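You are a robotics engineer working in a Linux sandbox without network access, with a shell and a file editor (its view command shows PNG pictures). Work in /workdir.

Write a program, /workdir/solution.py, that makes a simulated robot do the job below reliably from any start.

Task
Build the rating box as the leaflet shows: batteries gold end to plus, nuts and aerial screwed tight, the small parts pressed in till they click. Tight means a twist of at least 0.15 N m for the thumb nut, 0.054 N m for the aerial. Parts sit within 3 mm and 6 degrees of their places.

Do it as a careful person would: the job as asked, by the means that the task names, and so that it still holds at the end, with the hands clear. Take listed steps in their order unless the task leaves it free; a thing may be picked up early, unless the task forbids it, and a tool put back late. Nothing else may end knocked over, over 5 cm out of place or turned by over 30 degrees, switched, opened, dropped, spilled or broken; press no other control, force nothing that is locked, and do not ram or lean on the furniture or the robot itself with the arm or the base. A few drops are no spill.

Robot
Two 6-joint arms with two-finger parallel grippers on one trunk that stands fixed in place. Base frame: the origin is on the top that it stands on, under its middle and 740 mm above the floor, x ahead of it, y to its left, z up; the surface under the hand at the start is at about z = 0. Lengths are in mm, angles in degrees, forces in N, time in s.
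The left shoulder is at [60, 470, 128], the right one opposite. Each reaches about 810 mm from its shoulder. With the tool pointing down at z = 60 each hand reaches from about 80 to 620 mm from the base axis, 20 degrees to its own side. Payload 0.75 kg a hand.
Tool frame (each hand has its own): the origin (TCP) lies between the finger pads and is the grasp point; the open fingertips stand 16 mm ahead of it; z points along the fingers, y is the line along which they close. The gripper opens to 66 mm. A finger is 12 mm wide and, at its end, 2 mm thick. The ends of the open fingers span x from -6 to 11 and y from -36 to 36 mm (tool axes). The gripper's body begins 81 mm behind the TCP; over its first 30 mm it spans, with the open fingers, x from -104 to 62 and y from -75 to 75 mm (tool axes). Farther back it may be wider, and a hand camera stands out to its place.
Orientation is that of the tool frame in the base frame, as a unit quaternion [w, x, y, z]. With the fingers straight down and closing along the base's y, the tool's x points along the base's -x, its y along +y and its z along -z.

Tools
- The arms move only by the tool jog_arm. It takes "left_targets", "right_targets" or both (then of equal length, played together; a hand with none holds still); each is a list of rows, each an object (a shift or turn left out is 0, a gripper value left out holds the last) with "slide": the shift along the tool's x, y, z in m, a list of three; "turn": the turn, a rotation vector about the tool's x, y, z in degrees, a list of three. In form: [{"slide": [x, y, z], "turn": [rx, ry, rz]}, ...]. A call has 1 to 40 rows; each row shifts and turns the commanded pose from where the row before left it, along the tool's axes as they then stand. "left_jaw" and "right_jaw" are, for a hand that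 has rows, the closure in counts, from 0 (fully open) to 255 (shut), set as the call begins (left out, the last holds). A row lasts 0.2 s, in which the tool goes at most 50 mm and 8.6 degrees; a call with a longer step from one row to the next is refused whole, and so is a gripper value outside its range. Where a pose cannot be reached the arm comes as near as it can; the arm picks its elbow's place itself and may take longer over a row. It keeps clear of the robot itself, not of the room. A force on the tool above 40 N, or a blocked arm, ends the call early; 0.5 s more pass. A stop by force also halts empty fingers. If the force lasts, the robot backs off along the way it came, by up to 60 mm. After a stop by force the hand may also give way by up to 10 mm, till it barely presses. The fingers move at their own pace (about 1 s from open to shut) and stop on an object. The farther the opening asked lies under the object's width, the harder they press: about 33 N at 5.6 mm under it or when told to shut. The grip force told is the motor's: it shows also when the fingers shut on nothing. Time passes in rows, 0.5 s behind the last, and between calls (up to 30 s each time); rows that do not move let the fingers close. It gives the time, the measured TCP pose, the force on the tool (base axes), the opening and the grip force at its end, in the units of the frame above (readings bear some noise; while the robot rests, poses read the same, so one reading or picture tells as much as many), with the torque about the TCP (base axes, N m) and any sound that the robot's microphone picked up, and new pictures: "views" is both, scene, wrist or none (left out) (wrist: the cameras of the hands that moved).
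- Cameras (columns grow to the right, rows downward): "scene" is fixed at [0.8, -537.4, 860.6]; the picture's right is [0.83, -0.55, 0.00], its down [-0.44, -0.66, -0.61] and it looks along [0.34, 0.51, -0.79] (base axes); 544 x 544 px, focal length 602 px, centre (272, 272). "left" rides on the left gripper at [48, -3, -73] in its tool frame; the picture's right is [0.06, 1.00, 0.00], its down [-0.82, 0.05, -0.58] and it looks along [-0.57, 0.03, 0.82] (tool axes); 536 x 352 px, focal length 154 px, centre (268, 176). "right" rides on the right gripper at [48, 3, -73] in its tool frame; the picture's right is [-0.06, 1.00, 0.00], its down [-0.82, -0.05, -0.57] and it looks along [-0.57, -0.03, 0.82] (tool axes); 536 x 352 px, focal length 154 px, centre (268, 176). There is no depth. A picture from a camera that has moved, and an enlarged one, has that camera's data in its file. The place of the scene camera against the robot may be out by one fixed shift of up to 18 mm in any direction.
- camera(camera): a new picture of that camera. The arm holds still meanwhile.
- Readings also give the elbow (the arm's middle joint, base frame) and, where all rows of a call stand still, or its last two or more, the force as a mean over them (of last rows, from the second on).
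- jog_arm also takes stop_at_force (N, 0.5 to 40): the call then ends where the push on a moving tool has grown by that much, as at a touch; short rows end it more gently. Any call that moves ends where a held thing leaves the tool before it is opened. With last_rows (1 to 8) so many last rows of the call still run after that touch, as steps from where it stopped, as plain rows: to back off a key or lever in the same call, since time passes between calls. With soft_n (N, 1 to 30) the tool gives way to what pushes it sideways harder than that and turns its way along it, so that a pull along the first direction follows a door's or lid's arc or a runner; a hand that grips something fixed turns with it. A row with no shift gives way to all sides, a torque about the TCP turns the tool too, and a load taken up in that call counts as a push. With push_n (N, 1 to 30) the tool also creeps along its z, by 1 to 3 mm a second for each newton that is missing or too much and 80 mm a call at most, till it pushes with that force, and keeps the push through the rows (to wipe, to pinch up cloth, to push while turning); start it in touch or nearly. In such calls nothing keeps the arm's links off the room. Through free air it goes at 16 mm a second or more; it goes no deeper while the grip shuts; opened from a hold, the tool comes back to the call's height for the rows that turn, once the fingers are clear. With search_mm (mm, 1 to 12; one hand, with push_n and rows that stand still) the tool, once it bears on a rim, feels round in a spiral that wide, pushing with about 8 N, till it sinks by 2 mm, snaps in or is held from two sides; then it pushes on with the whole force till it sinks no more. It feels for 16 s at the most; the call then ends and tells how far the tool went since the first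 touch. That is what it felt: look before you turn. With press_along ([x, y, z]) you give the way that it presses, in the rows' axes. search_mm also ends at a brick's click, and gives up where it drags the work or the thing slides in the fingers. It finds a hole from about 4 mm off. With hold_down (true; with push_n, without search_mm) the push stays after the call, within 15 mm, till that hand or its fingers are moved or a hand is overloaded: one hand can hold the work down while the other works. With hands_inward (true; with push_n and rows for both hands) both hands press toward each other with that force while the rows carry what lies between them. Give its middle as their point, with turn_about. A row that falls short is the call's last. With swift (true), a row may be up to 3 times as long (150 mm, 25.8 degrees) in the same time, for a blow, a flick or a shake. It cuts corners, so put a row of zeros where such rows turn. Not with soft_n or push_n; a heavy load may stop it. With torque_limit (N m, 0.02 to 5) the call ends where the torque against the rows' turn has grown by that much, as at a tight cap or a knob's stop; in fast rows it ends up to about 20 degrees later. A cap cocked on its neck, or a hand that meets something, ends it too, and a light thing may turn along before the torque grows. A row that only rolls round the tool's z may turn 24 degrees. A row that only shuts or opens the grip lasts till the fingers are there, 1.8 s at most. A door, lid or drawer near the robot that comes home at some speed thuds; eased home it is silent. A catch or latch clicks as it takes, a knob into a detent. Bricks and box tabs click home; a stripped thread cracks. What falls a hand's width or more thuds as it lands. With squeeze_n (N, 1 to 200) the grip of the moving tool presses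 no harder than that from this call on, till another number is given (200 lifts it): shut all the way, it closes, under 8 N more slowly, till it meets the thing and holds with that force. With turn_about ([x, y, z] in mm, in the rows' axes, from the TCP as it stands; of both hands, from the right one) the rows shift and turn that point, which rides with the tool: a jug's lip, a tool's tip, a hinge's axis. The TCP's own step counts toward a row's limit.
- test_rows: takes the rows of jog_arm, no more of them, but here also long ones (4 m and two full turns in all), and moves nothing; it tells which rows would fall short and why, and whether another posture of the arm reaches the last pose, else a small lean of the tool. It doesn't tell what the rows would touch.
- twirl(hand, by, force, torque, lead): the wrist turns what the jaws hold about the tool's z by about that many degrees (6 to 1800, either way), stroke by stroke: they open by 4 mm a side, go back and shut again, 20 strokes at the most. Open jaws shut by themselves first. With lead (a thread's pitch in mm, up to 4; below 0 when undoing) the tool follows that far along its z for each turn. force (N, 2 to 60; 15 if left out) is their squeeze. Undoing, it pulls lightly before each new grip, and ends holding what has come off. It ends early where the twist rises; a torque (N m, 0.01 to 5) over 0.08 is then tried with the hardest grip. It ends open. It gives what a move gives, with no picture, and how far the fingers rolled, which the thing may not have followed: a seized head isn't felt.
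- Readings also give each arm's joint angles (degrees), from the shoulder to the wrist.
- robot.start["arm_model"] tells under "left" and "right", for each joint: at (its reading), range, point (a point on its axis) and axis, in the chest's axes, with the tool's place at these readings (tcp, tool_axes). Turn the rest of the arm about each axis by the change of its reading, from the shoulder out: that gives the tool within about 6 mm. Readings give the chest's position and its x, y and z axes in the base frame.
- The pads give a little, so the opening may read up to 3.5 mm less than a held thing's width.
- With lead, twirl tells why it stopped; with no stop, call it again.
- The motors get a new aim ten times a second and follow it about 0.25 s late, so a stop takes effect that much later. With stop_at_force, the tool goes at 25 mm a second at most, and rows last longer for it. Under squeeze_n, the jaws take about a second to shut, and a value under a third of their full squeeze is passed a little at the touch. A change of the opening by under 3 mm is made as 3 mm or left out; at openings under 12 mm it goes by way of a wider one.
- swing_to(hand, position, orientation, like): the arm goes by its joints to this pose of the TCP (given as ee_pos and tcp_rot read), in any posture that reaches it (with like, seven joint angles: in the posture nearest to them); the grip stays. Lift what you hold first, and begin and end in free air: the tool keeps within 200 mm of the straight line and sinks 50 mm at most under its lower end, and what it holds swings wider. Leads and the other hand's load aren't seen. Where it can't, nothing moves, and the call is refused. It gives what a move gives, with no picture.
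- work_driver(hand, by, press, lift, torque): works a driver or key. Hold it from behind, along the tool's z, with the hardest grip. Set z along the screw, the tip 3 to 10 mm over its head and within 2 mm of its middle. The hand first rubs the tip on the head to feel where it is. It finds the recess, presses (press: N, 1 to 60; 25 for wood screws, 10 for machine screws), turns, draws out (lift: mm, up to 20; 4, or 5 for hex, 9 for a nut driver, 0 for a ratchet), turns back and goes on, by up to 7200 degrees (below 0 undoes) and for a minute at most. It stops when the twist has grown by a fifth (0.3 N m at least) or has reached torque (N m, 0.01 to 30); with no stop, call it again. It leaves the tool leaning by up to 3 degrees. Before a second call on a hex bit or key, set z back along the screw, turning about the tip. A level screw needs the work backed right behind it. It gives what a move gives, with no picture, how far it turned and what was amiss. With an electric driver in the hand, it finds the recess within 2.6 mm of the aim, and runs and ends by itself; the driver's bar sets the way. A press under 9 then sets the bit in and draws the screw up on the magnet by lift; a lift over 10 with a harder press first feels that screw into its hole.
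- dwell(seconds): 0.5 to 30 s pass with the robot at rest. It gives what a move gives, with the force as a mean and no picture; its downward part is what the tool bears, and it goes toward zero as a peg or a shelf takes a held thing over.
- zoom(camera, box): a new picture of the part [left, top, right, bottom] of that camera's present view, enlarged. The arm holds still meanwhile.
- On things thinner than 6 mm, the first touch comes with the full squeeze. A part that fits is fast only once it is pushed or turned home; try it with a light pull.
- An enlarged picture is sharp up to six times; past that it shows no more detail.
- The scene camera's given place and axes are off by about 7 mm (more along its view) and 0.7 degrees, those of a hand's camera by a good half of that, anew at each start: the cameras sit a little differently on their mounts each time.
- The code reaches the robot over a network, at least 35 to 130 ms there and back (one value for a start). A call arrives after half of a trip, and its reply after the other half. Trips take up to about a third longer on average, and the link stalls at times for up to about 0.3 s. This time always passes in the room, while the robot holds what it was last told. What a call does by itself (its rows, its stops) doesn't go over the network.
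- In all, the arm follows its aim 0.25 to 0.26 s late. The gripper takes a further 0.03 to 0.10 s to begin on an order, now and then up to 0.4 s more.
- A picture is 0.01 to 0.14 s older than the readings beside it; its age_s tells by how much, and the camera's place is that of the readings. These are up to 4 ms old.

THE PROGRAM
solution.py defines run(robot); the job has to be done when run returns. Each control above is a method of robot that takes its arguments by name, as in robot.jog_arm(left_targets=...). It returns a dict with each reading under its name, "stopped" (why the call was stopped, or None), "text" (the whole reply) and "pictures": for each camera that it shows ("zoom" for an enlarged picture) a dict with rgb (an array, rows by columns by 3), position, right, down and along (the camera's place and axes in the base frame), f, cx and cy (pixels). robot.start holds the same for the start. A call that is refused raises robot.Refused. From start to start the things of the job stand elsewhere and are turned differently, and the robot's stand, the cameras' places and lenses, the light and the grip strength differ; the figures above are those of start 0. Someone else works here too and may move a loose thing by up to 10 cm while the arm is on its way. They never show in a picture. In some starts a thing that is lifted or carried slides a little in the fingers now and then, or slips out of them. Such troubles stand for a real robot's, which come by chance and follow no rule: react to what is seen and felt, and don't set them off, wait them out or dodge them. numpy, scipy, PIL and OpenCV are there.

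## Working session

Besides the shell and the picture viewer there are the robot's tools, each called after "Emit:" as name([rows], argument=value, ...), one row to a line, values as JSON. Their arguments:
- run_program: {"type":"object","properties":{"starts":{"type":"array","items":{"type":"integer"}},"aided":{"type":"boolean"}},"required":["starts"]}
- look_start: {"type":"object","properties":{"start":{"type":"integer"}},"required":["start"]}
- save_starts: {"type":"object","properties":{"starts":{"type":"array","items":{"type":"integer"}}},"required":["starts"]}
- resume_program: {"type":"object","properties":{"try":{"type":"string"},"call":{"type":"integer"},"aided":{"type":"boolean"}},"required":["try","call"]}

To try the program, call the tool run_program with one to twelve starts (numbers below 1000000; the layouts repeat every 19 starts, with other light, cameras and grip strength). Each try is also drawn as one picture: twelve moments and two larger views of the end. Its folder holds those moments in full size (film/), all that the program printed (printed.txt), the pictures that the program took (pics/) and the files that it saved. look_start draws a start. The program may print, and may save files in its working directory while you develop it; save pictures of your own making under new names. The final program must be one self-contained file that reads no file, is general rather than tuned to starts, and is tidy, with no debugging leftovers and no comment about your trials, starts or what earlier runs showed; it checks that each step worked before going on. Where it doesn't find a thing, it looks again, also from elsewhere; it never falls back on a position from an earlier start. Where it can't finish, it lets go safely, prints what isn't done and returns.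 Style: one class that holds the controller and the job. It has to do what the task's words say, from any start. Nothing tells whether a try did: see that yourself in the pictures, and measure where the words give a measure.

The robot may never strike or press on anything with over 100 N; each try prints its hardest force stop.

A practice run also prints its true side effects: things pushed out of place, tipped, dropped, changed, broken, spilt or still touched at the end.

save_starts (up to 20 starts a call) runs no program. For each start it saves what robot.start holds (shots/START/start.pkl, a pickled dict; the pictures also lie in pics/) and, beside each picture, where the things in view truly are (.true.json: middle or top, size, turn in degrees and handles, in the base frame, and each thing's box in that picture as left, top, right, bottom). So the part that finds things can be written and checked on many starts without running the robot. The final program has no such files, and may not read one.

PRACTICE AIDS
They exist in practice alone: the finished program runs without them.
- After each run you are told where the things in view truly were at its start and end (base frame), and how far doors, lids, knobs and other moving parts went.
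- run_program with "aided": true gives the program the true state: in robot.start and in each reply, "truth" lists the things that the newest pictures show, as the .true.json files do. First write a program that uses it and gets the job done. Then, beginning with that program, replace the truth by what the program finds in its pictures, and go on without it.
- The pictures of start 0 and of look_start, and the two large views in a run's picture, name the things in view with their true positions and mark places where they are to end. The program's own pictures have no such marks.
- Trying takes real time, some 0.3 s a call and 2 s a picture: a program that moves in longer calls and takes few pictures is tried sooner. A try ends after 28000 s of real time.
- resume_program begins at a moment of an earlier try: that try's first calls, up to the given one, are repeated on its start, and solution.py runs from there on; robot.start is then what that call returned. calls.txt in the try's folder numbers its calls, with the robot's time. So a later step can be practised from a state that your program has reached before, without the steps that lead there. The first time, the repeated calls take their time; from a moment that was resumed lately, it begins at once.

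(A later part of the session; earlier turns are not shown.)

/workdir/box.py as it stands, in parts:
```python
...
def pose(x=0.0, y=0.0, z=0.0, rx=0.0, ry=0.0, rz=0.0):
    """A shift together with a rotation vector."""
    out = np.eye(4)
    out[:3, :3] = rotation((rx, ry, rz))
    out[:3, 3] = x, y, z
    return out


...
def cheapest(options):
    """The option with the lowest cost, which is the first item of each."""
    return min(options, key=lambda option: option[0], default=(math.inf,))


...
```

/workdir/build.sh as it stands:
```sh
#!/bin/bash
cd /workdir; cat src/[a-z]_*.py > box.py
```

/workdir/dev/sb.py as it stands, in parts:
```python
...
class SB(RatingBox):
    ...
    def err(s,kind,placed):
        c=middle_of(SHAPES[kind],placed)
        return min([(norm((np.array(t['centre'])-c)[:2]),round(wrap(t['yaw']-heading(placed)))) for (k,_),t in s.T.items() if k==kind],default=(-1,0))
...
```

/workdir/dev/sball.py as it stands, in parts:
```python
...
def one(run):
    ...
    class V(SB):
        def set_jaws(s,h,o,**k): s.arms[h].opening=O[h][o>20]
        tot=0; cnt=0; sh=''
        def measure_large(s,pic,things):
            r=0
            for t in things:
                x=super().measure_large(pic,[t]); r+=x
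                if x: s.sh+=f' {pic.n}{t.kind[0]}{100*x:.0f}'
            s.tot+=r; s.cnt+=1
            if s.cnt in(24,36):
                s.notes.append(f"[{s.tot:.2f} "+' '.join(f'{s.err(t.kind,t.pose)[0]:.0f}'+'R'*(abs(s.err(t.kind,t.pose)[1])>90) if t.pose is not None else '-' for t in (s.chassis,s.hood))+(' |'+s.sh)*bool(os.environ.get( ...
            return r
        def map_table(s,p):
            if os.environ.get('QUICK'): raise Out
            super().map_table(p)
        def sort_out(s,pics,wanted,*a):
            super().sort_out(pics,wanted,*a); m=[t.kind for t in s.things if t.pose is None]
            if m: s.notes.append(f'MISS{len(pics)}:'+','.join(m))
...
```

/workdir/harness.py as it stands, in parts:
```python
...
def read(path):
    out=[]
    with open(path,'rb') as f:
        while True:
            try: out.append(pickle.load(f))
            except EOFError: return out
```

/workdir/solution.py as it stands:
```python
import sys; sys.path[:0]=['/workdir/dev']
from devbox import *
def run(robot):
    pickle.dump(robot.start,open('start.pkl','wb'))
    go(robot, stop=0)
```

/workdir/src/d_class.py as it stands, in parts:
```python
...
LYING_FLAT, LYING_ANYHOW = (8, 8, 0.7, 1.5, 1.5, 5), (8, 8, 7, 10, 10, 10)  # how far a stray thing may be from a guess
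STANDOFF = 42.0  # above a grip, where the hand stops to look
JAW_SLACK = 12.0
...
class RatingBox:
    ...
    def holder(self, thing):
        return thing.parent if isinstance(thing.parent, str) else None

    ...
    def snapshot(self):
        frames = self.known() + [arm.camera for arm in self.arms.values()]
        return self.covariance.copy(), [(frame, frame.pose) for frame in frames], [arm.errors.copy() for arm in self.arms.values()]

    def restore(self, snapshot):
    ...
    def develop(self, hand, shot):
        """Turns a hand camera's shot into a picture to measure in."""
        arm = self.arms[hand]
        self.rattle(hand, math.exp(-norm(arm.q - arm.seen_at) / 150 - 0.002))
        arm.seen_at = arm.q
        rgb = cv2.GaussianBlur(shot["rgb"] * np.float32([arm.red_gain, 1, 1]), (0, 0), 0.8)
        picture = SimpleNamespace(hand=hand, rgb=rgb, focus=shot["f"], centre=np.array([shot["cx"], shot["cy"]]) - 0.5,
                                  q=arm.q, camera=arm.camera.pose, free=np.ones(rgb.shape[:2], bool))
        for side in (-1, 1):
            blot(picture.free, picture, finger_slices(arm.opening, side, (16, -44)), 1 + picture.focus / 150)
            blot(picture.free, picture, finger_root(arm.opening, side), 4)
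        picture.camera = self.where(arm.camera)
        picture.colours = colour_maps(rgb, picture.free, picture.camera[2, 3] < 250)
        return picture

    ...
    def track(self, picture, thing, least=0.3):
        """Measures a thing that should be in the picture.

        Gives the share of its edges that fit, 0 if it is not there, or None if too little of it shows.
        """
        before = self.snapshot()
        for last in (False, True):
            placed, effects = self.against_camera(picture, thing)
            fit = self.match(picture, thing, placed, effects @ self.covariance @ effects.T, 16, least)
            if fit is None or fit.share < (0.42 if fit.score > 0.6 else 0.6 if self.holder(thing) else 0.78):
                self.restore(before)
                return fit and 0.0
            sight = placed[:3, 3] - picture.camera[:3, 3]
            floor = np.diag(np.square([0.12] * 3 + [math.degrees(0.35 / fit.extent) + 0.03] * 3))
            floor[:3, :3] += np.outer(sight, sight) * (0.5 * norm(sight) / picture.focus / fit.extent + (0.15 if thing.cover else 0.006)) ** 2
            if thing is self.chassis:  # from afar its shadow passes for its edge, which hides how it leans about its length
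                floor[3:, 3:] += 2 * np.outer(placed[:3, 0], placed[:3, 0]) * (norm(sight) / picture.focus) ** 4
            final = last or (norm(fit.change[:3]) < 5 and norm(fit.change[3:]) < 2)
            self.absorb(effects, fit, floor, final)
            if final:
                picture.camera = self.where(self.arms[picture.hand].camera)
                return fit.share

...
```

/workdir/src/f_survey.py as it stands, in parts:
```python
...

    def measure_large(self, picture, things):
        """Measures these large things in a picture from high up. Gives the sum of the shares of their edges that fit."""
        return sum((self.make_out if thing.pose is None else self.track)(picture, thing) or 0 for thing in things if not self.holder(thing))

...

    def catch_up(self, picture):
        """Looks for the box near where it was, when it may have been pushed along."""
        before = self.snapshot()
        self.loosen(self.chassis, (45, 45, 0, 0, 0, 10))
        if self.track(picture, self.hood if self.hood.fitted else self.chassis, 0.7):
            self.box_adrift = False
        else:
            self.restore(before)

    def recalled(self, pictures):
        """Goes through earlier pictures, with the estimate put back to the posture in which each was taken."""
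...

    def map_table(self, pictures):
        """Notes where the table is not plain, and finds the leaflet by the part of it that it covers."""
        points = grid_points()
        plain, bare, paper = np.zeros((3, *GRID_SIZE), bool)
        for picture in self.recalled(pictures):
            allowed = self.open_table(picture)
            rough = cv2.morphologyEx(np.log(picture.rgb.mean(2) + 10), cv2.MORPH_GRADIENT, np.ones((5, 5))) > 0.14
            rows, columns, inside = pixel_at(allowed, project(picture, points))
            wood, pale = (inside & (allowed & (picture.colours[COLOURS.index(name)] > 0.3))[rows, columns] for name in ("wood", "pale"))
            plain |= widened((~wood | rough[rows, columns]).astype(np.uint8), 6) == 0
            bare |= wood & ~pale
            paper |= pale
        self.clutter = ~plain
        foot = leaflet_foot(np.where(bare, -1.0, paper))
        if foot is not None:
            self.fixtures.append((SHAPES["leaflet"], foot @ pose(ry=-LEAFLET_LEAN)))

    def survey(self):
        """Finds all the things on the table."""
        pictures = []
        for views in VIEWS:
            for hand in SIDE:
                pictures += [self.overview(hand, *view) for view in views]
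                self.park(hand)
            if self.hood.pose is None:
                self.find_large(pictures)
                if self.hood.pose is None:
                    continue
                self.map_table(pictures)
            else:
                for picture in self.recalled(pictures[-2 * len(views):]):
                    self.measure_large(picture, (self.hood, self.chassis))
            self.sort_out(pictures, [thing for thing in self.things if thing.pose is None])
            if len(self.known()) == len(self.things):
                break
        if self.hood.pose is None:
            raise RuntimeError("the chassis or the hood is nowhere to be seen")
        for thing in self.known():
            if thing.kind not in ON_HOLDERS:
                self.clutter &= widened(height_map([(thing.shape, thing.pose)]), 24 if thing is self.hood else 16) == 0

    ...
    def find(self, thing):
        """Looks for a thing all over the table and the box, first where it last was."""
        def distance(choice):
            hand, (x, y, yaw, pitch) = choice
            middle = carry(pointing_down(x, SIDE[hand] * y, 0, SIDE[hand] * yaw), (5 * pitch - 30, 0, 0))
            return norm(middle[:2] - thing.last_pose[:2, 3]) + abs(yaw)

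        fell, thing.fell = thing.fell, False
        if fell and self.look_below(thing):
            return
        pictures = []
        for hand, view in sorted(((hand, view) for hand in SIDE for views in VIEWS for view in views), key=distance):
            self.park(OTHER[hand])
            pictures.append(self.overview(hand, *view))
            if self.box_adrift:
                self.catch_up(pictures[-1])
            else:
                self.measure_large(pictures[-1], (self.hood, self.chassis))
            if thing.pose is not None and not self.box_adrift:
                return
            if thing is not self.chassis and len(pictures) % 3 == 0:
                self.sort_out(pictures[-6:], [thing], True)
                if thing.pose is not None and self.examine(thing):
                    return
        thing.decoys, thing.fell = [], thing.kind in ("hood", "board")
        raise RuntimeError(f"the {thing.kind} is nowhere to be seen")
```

```bash
cd /workdir; python - <<'E'
p='src/f_survey.py'
s=open(p).read()
a=s.index('    def measure_large(self'); b=s.index('    def catch_up(self')
s=s[:a]+'''    def measure_large(self, picture):
        """Measures the hood and the chassis in a picture from high up. Gives the sum of the shares of their edges that fit."""
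        return sum((self.make_out if thing.pose is None else self.track)(picture, thing) or 0
                   for thing in (self.hood, self.chassis) if not self.holder(thing))

    def find_large(self, pictures):
        """Finds the hood and the chassis. The first fit sways all others, so the pictures are gone through both ways."""
        before, options = self.snapshot(), [(0.0, None)]
        for order in (1, -1):
            merit = sum(self.measure_large(picture) for picture in self.recalled(pictures[::order]))
            if self.chassis.pose is not None and self.hood.pose is not None:
                options.append((-merit, self.snapshot()))
            self.chassis.pose = self.hood.pose = None
            self.restore(before)
        best = cheapest(options)[1]
        if best is not None:
            self.chassis.pose = self.hood.pose = pose()
            self.restore(best)

'''+s[b:]
s=s.replace('self.measure_large(picture, (self.hood, self.chassis))','self.measure_large(picture)')
s=s.replace('self.measure_large(pictures[-1], (self.hood, self.chassis))','self.measure_large(pictures[-1])')
open(p,'w').write(s)

p='dev/sball.py'
s=open(p).read()
a=s.index("        tot=0; cnt=0"); b=s.index("        def map_table")
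s=s[:a]+'''        tot=0; cnt=0
        def measure_large(s,pic):
            r=super().measure_large(pic); s.tot+=r; s.cnt+=1
            if s.cnt%12==0:
                s.notes.append(f"[{s.tot:.2f} "+' '.join(f'{s.err(t.kind,t.pose)[0]:.0f}'+'R'*(abs(s.err(t.kind,t.pose)[1])>90) if t.pose is not None else '-' for t in (s.chassis,s.hood))+']'); s.tot=0
            return r
'''+s[b:]
open(p,'w').write(s)
E
./build.sh; sed -n '/def survey/,/def lose/p' src/f_survey.py; (python dev/sball.py > /tmp/sball.txt 2>&1; echo done >> /tmp/sball.txt) > /dev/null 2>&1 &
sleep 575; cat /tmp/sball.txt | cut -c1-200
```

```text
    def survey(self):
        """Finds all the things on the table."""
        pictures = []
        for views in VIEWS:
            for hand in SIDE:
                pictures += [self.overview(hand, *view) for view in views]
                self.park(hand)
            if self.hood.pose is None:
                self.find_large(pictures)
                if self.hood.pose is None:
                    continue
                self.map_table(pictures)
            else:
                for picture in self.recalled(pictures[-2 * len(views):]):
                    self.measure_large(picture)
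            self.sort_out(pictures, [thing for thing in self.things if thing.pose is None])
            if len(self.known()) == len(self.things):
                break
        if self.hood.pose is None:
            raise RuntimeError("the chassis or the hood is nowhere to be seen")
        for thing in self.known():
            if thing.kind not in ON_HOLDERS:
                self.clutter &= widened(height_map([(thing.shape, thing.pose)]), 24 if thing is self.hood else 16) == 0

    def lose(self, thing, fell=False):
064_start78 ok [7.99 3 3] [6.35 8 8] 
064_start80 ok [9.34 3 1] [5.63 4 3] 
051_start0 ok [6.69 7 7] [6.65 6 7] 
051_start1 ok [9.35 1 2] [3.19 3 6] MISS12:radio [17.00 3 3] 
051_start2 ok [8.41 11 12] [7.47 8 9] 
051_start3 ok [9.33 8 8] [7.47 8 9] 
051_start12 ok [9.45 5 4] [8.47 4 3] 
051_start13 ok [7.56 2 2] [6.54 2 2] 
051_start14 ok [8.41 7 8] [4.69 10 11] 
051_start15 ok [8.07 5 6] [6.50 5 6] 
051_start16 ok [6.56 14 12] [6.59 8 8] 
051_start17 ok [7.47 3 4] [4.70 3 4] MISS12:battery [11.11 4 4] 
051_start18 ok [7.65 1 2] [6.63 3 3] MISS12:battery [14.14 3 3] 
051_start19 ok [8.56 7 7] [6.62 6 7] 
052_start20 out [9.41 4 4] [5.97 2 2] MISS12:radio 
052_start21 ok [8.13 7 7] [6.42 7 7] 
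052_start22 ok [9.40 7 8] [7.49 8 9] MISS12:battery,yellow [17.04 7 7] 
052_start25 ok [11.98 1 1] [12.04 1 1] MISS12:aerial [15.17 1 1] 
052_start31 ok [8.44 6 6] [7.49 5 4] 
052_start32 ok [6.03 11 5] [5.64 3 3] 
052_start33 ok [7.38 7 8] [6.43 6 8] 
052_start34 ok [9.18 4 5] [6.47 3 5] 
052_start35 ok [9.12 12 11] [8.40 8 8] 
052_start36 ok [8.50 3 5] [5.71 2 4] 
052_start37 ok [7.61 1 1] [4.66 6 6] 
052_start38 ok [9.43 6 7] [7.59 6 7] 
056_start39 ok [9.36 3 3] [5.47 3 2] MISS12:radio [17.03 3 4] 
056_start40 ok [8.10 7 8] [6.35 8 9] 
056_start41 ok [9.30 7 7] [7.45 8 8] 
056_start42 ok [7.53 6 2] [3.71 6 3] 
056_start43 ok [9.34 8 9] [5.52 8 10] 
056_start45 ok [8.38 9 11] [7.50 12 13] 
056_start46 ok [7.44 11 10] [7.33 8 9] 
056_start47 ok [10.32 5 4] [6.50 5 2] 
056_start48 ok [7.41 11 11] [2.36 7 7] 
056_start49 ok [8.43 8 8] [5.51 10 10] 
```

```bash
cd /workdir; sed -n '/    def hand_over/,/    def push_in/p' src/h_handle.py; sleep 500; tail -n +33 /tmp/sball.txt | cut -c1-200
```

```text
    def hand_over(self, giver, thing):
        """Passes a thing that is held by its foot to the other hand, which takes it by its head."""
        taker = OTHER[giver]
        grips = [pose(rz=heading(inverse(thing.pose)) + turn) @ upright_grip(thing.kind) for turn in (90, -90)]
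        placed, grip = self.meeting(giver, inverse(thing.pose), grips)
        for hand, tool in ((giver, self.tool_for(thing, placed)), (taker, placed @ grip @ pose(z=-70))):
            self.travel(hand, pointing_down(270, SIDE[hand] * 200, 260))
            self.travel(hand, tool, opening=FULL_OPENING if hand == taker else None)
        self.check_grip(self.look_at(giver, self.box_of(thing)), thing)
        before = self.snapshot()
        thing.cover = finger_blocks(self.arms[giver].opening, thing.pose)
        try:
            overlap = max(block.high[2] for block in thing.cover) - carry(grip, (0, 0, FINGERTIP))[2]
            if overlap > 9 + 1.2 * (width_of(thing.kind, grip) - 16):
                raise RuntimeError(f"the {thing.kind} sits too deep in the fingers")
            self.receive(taker, thing, shifted(grip, z=np.clip(overlap - 4, 0, 2.5)))
        except RuntimeError:
            thing.cover = []
            self.restore(before)
            self.set_jaws(taker, FULL_OPENING, rest=3)
            self.back_away(taker)
            if self.holder(thing):
                self.put_aside(thing)
            raise
        thing.cover, held = [], thing.pose
        self.restore(before)
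        self.put(thing, taker, held, (1.5, 0.3, 2.5, 0, 0, 0))
        self.arms[giver].load = None
        self.set_jaws(giver, FULL_OPENING, rest=3)
        self.back_away(giver)
        self.travel(taker, pointing_down(240, SIDE[taker] * 300, 260))
        self.check_grip(self.look_at(taker, self.box_of(thing), zoom=4), thing)

    def put_aside(self, thing):
        """Puts a held thing on free table."""
        hand, room = self.holder(thing), self.room()
        best = cheapest(self.placing(thing, hand, inverse(thing.pose), stop, room) for stop in self.stopovers(thing, self.where(thing), room))
        if math.isinf(best[0]):
            raise RuntimeError(f"there is no room to put the {thing.kind} down")
        self.set_down(hand, thing, best[1])

    def back_away(self, hand):
        self.glide(hand, self.line_to(hand, self.where(hand) @ pose(z=-60)), pace=15)
        self.park(hand)

    # ------------------------------------------------------------ fitting

    def offset(self, thing, base, seat):
        """How far a thing is from its seat, along the base axes, and how far it leans."""
        placed, goal = self.where(thing), self.where(base) @ seat
        axis = 2 if thing.kind in ROUND else slice(3)
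        return (placed - goal)[:3, 3], math.degrees(np.abs(placed - goal)[:3, axis].max())

    def measure_base(self, picture, base):
        """Measures the box, which may have shifted on the table."""
        root = self.root(base)
        for shift, turn in ((0.4, 0.1), (8, 3)):
            self.loosen(root, (shift, shift, 0, 0, 0, turn))
            if self.track(picture, base, 0.05) != 0:
                return
        root.last_pose, self.box_adrift = self.where(root), True
        raise RuntimeError(f"the {base.kind} is not where it was")

    def rehearse(self, thing, move):
        """Measures the chassis from the pose in which the hand will hide it with this thing."""
        hand, chassis = move.hand, self.chassis
        tool = shifted(move.goal @ move.grip, z=ENTRIES[thing.kind][0] + 3.5)
        on_chassis = inverse(self.where(chassis)) @ tool
        self.park(OTHER[hand])
        self.travel(hand, shifted(tool, z=STANDOFF), opening=FULL_OPENING)
        for within in (None, 3, 2):
            if within:
                self.settle(hand, self.where(chassis) @ on_chassis, within)
            self.measure_base(self.look_at(hand, carry(self.where(hand), [(60, 0, 50), (-150, 0, 50)]), 36, 2), chassis)
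        self.rehearsal = hand, self.arms[hand].q, inverse(self.where(hand)) @ self.where(chassis)
        self.rise(hand, STANDOFF)

    def recall(self):
        """Puts the estimate of the chassis where the rehearsal saw it."""
        (hand, q, seen), self.rehearsal = self.rehearsal, None
        arm = self.arms[hand]
        now, arm.q = arm.q, q
        self.chassis.pose = self.where(hand) @ seen
        arm.q = now

    def sight(self, hand, thing, base, seat):
        """Measures the held thing, and what it goes onto, in one picture."""
        around = carry(self.where(base) @ seat, corners((-20, -20, 0), (20, 20, 0)))
        ahead = carry(self.where(hand), [(70, 0, 40), (3, 0, 12), (-20, 0, 16)])
        picture = self.look_at(hand, np.vstack([ahead, around]), 3, 2.0)
        self.check_grip(picture, thing)
        if thing is not self.hood:
            self.measure_base(picture, base)

    def hover(self, hand, thing, base, seat, within, aside=(0, 0)):
        """Brings the held thing to just above its seat."""
        tool = shifted(self.tool_for(thing, self.where(base) @ seat), *aside, ENTRIES[thing.kind][0] + 3.5)
        self.settle(hand, tool, within, bounds(thing.shape)[1][0])

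    def gauge(self, hand, thing, base, seat):
        """Sees the offset and lean of a thing while it is pressed and the arm flexes; the estimate stays as it is."""
        before, felt = self.snapshot(), self.offset(thing, base, seat)[0]
        self.loosen(self.root(base), (1, 1, 3, 0.3, 0.3, 0.2))
        self.sight(hand, thing, base, seat)
        seen, lean = self.offset(thing, base, seat)
        self.restore(before)
        return np.append(seen[:2], max(seen[2], felt[2])), lean  # either height errs on the low side

    def push_in(self, hand, thing, base, seat, search):
056_start46 ok [7.44 11 10] [7.33 8 9] 
056_start47 ok [10.32 5 4] [6.50 5 2] 
056_start48 ok [7.41 11 11] [2.36 7 7] 
056_start49 ok [8.43 8 8] [5.51 10 10] 
057_start52 ok [8.29 5 6] [6.49 5 6] 
056_start55 ok [8.49 2 3] [5.69 2 3] 
063_start56 ok [8.61 1 2] [6.67 4 6] 
063_start57 ok [9.48 7 7] [6.65 6 6] 
063_start58 ok [9.28 3 3] [6.38 4 2] MISS12:radio [17.72 4 4] 
063_start59 ok [6.42 5 5] [6.41 7 7] 
058_start60 ok [9.33 9 9] [5.36 15 16] 
063_start61 ok [11.00 2 1] [5.53 3 1] 
063_start62 ok [9.39 7 9] [5.53 7 9] 
063_start63 ok [11.96 2 3] [11.97 2 2] MISS12:aerial [15.26 2 3] 
058_start64 ok [8.29 8 9] [7.31 10 12] 
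063_start65 ok [7.42 11 10] [7.41 8 9] 
058_start66 ok [10.37 5 5] [6.51 5 2] 
063_start67 ok [6.74 5 5] [2.39 3 10] 
058_start68 out [8.45 10 9] [5.55 11 10] MISS12:nut 
058_start69 ok [9.45 5 4] [7.57 5 4] 
058_start70 ok [7.69 5 3] [6.58 3 2] 
063_start71 ok [8.48 6 6] [5.70 6 7] 
058_start72 ok [8.13 4 5] [6.38 3 5] 
058_start73 ok [6.60 13 12] [7.20 10 11] 
063_start74 ok [7.50 3 5] [4.75 3 4] 
063_start76 ok [8.61 7 7] [7.61 6 7] 
064_start77 ok [9.39 3 3] [6.40 1 2] MISS12:radio [15.93 2 3] 
065_start78 ok [7.99 4 3] [6.40 8 8] 
064_start79 ok [9.38 7 7] [7.49 7 8] 
065_start80 ok [11.11 2 1] [5.63 4 3] 
064_start81 ok [8.39 8 10] [5.52 8 10] 
064_start82 ok [11.06 2 2] [11.08 2 2] MISS12:aerial [15.09 2 2] 
064_start83 ok [8.26 9 10] [6.50 11 12] 
064_start84 ok [6.61 10 10] [6.61 8 9] 
064_start85 ok [9.41 6 7] [6.48 5 3] 
064_start86 ok [7.29 13 13] [3.20 48 11] 
```

```bash
cd /workdir; python - <<'E'
p='src/d_class.py'
s=open(p).read()
s=s.replace('''            if thing is self.chassis:  # from afar its shadow passes for its edge, which hides how it leans about its length
''','''            if thing is self.chassis and picture.camera[2, 3] > HIGH_UP:  # its shadow passes for its edge and hides how it leans
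''')
s=s.replace("picture.camera[2, 3] < 250)","picture.camera[2, 3] < HIGH_UP)")
s=s.replace('''STANDOFF = 42.0''','''HIGH_UP = 250.0  # a camera above this height has an overview, and its hand casts little shade
STANDOFF = 42.0''')
open(p,'w').write(s)
E
./build.sh; tail -3 /tmp/sball.txt; python /tmp/d40.py 052_start32 | cut -c1-200
```

```text
064_start87 ok [8.21 8 8] [4.48 10 11] 
064_start88 ok [8.38 5 4] [7.45 5 4] 
done
   track 4 chassis 0.91 [13.  0.] tilt [ 1.2 -3.9  0.3] sd [0.19 1.15 2.27] base [-0.6 -0.2 -0.4]
   track 4 chassis 0.91 [13.  0.] tilt [ 1.3 -3.9  0.3] sd [0.19 1.15 2.27] base [-0.6 -0.2 -0.4]
   track 4 chassis 0.71 [ 110. -179.] tilt [ 1.9 -3.7  0.1] sd [0.29 1.32 2.22] base [-0.5 -0.3  0.4]
   track 5 chassis 0.67 [12.  0.] tilt [ 0.9 -3.1  0.1] sd [0.21 0.8  1.71] base [-0.5 -0.2 -0.5]
   track 7 chassis 0.92 [12.  0.] tilt [ 2.9 -2.5  0.8] sd [0.2  0.87 1.23] base [-0.5 -0.2 -0.1]
   track 10 chassis 0.91 [11.  0.] tilt [-1.9 -3.8 -0.1] sd [0.26 0.95 1.05] base [-0.1  4.1  0.8]
   track 11 hood 0.98 [4. 1.] tilt [-1.2 -2.5 -0.3] sd [0.17 0.2  1.09] base [0.8 3.9 0.8]
   track 11 hood 0.98 [4. 1.] tilt [-1.2 -2.5 -0.3] sd [0.17 0.2  1.09] base [0.8 3.9 0.8]
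   track 11 hood 0.98 [4. 1.] tilt [-1.2 -2.5 -0.5] sd [0.17 0.2  1.09] base [0.8 3.6 0.7]
   track 11 chassis 0.63 [9. 0.] tilt [-1.2 -2.5 -0.2] sd [0.15 0.2  0.88] base [0.8 4.7 1.1]
   track 12 hood 0.97 [3. 1.] tilt [-2.5 -1.3 -0.6] sd [0.18 0.26 0.57] base [0.5 4.8 1.2]
   track 11 hood 0.98 [4. 0.] tilt [-1.2 -2.5  0.3] sd [0.17 0.2  2.2 ] base [-0.3  0.1  0.1]
   track 11 hood 0.98 [7. 1.] tilt [-1.2 -2.5 -0.2] sd [0.17 0.2  2.2 ] base [-0.3 -0.4 -0. ]
   track 11 hood 0.98 [ 2. -1.] tilt [-1.2 -2.5  0.8] sd [0.17 0.2  2.19] base [-0.4  0.7  0.2]
   track 10 chassis 0.91 [10.  1.] tilt [-2. -3. -1.] sd [0.27 0.79 1.62] base [-0.5  0.4  0.2]
   track 7 chassis 0.91 [6. 1.] tilt [ 3.4 -2.2  0.2] sd [0.37 1.24 1.12] base [-0.  -5.9  1.4]
   track 5 hood 0.94 [3. 0.] tilt [ 1.3 -2.7 -0. ] sd [0.22 0.3  1.  ] base [-0.5 -5.3  1.4]
   track 5 chassis 0.98 [3. 0.] tilt [ 1.1 -2.8 -0.2] sd [0.21 0.29 0.91] base [-0.3 -5.2  1.2]
   track 4 chassis 0.9 [3. 0.] tilt [ 1.6 -2.7  0.3] sd [0.18 0.29 0.84] base [-0.4 -4.7  1.1]
{'left': 9.5, 'right': 9.5} out
```

```bash
cd /workdir; python - <<'E'
p='src/f_survey.py'
s=open(p).read()
s=s.replace('''"""Measures the hood and the chassis in a picture from high up. Gives the sum of the shares of their edges that fit."""
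        return sum((self.make_out if thing.pose is None else self.track)(picture, thing) or 0
''','''"""Measures the hood and the chassis in a picture from high up. Gives a merit to which clean fits add the most."""
        return sum(((self.make_out if thing.pose is None else self.track)(picture, thing) or 0) ** 4
''')
open(p,'w').write(s)
E
./build.sh; QUICK=1 python dev/sball.py 052_start32 064_start86 058_start60 051_start16 | cut -c1-200; python -m pyflakes box.py 2>&1 | head; cp box.py solution.py; cp box.py /tmp/box_066.py
```

```text
052_start32 [4.32 11 5] [4.73 3 3] 
064_start86 [5.74 13 13] [2.14 48 11] 
058_start60 [7.70 9 9] [4.17 15 16] 
051_start16 [5.46 14 12] [5.56 8 8] 
python3.13: No module named pyflakes
```

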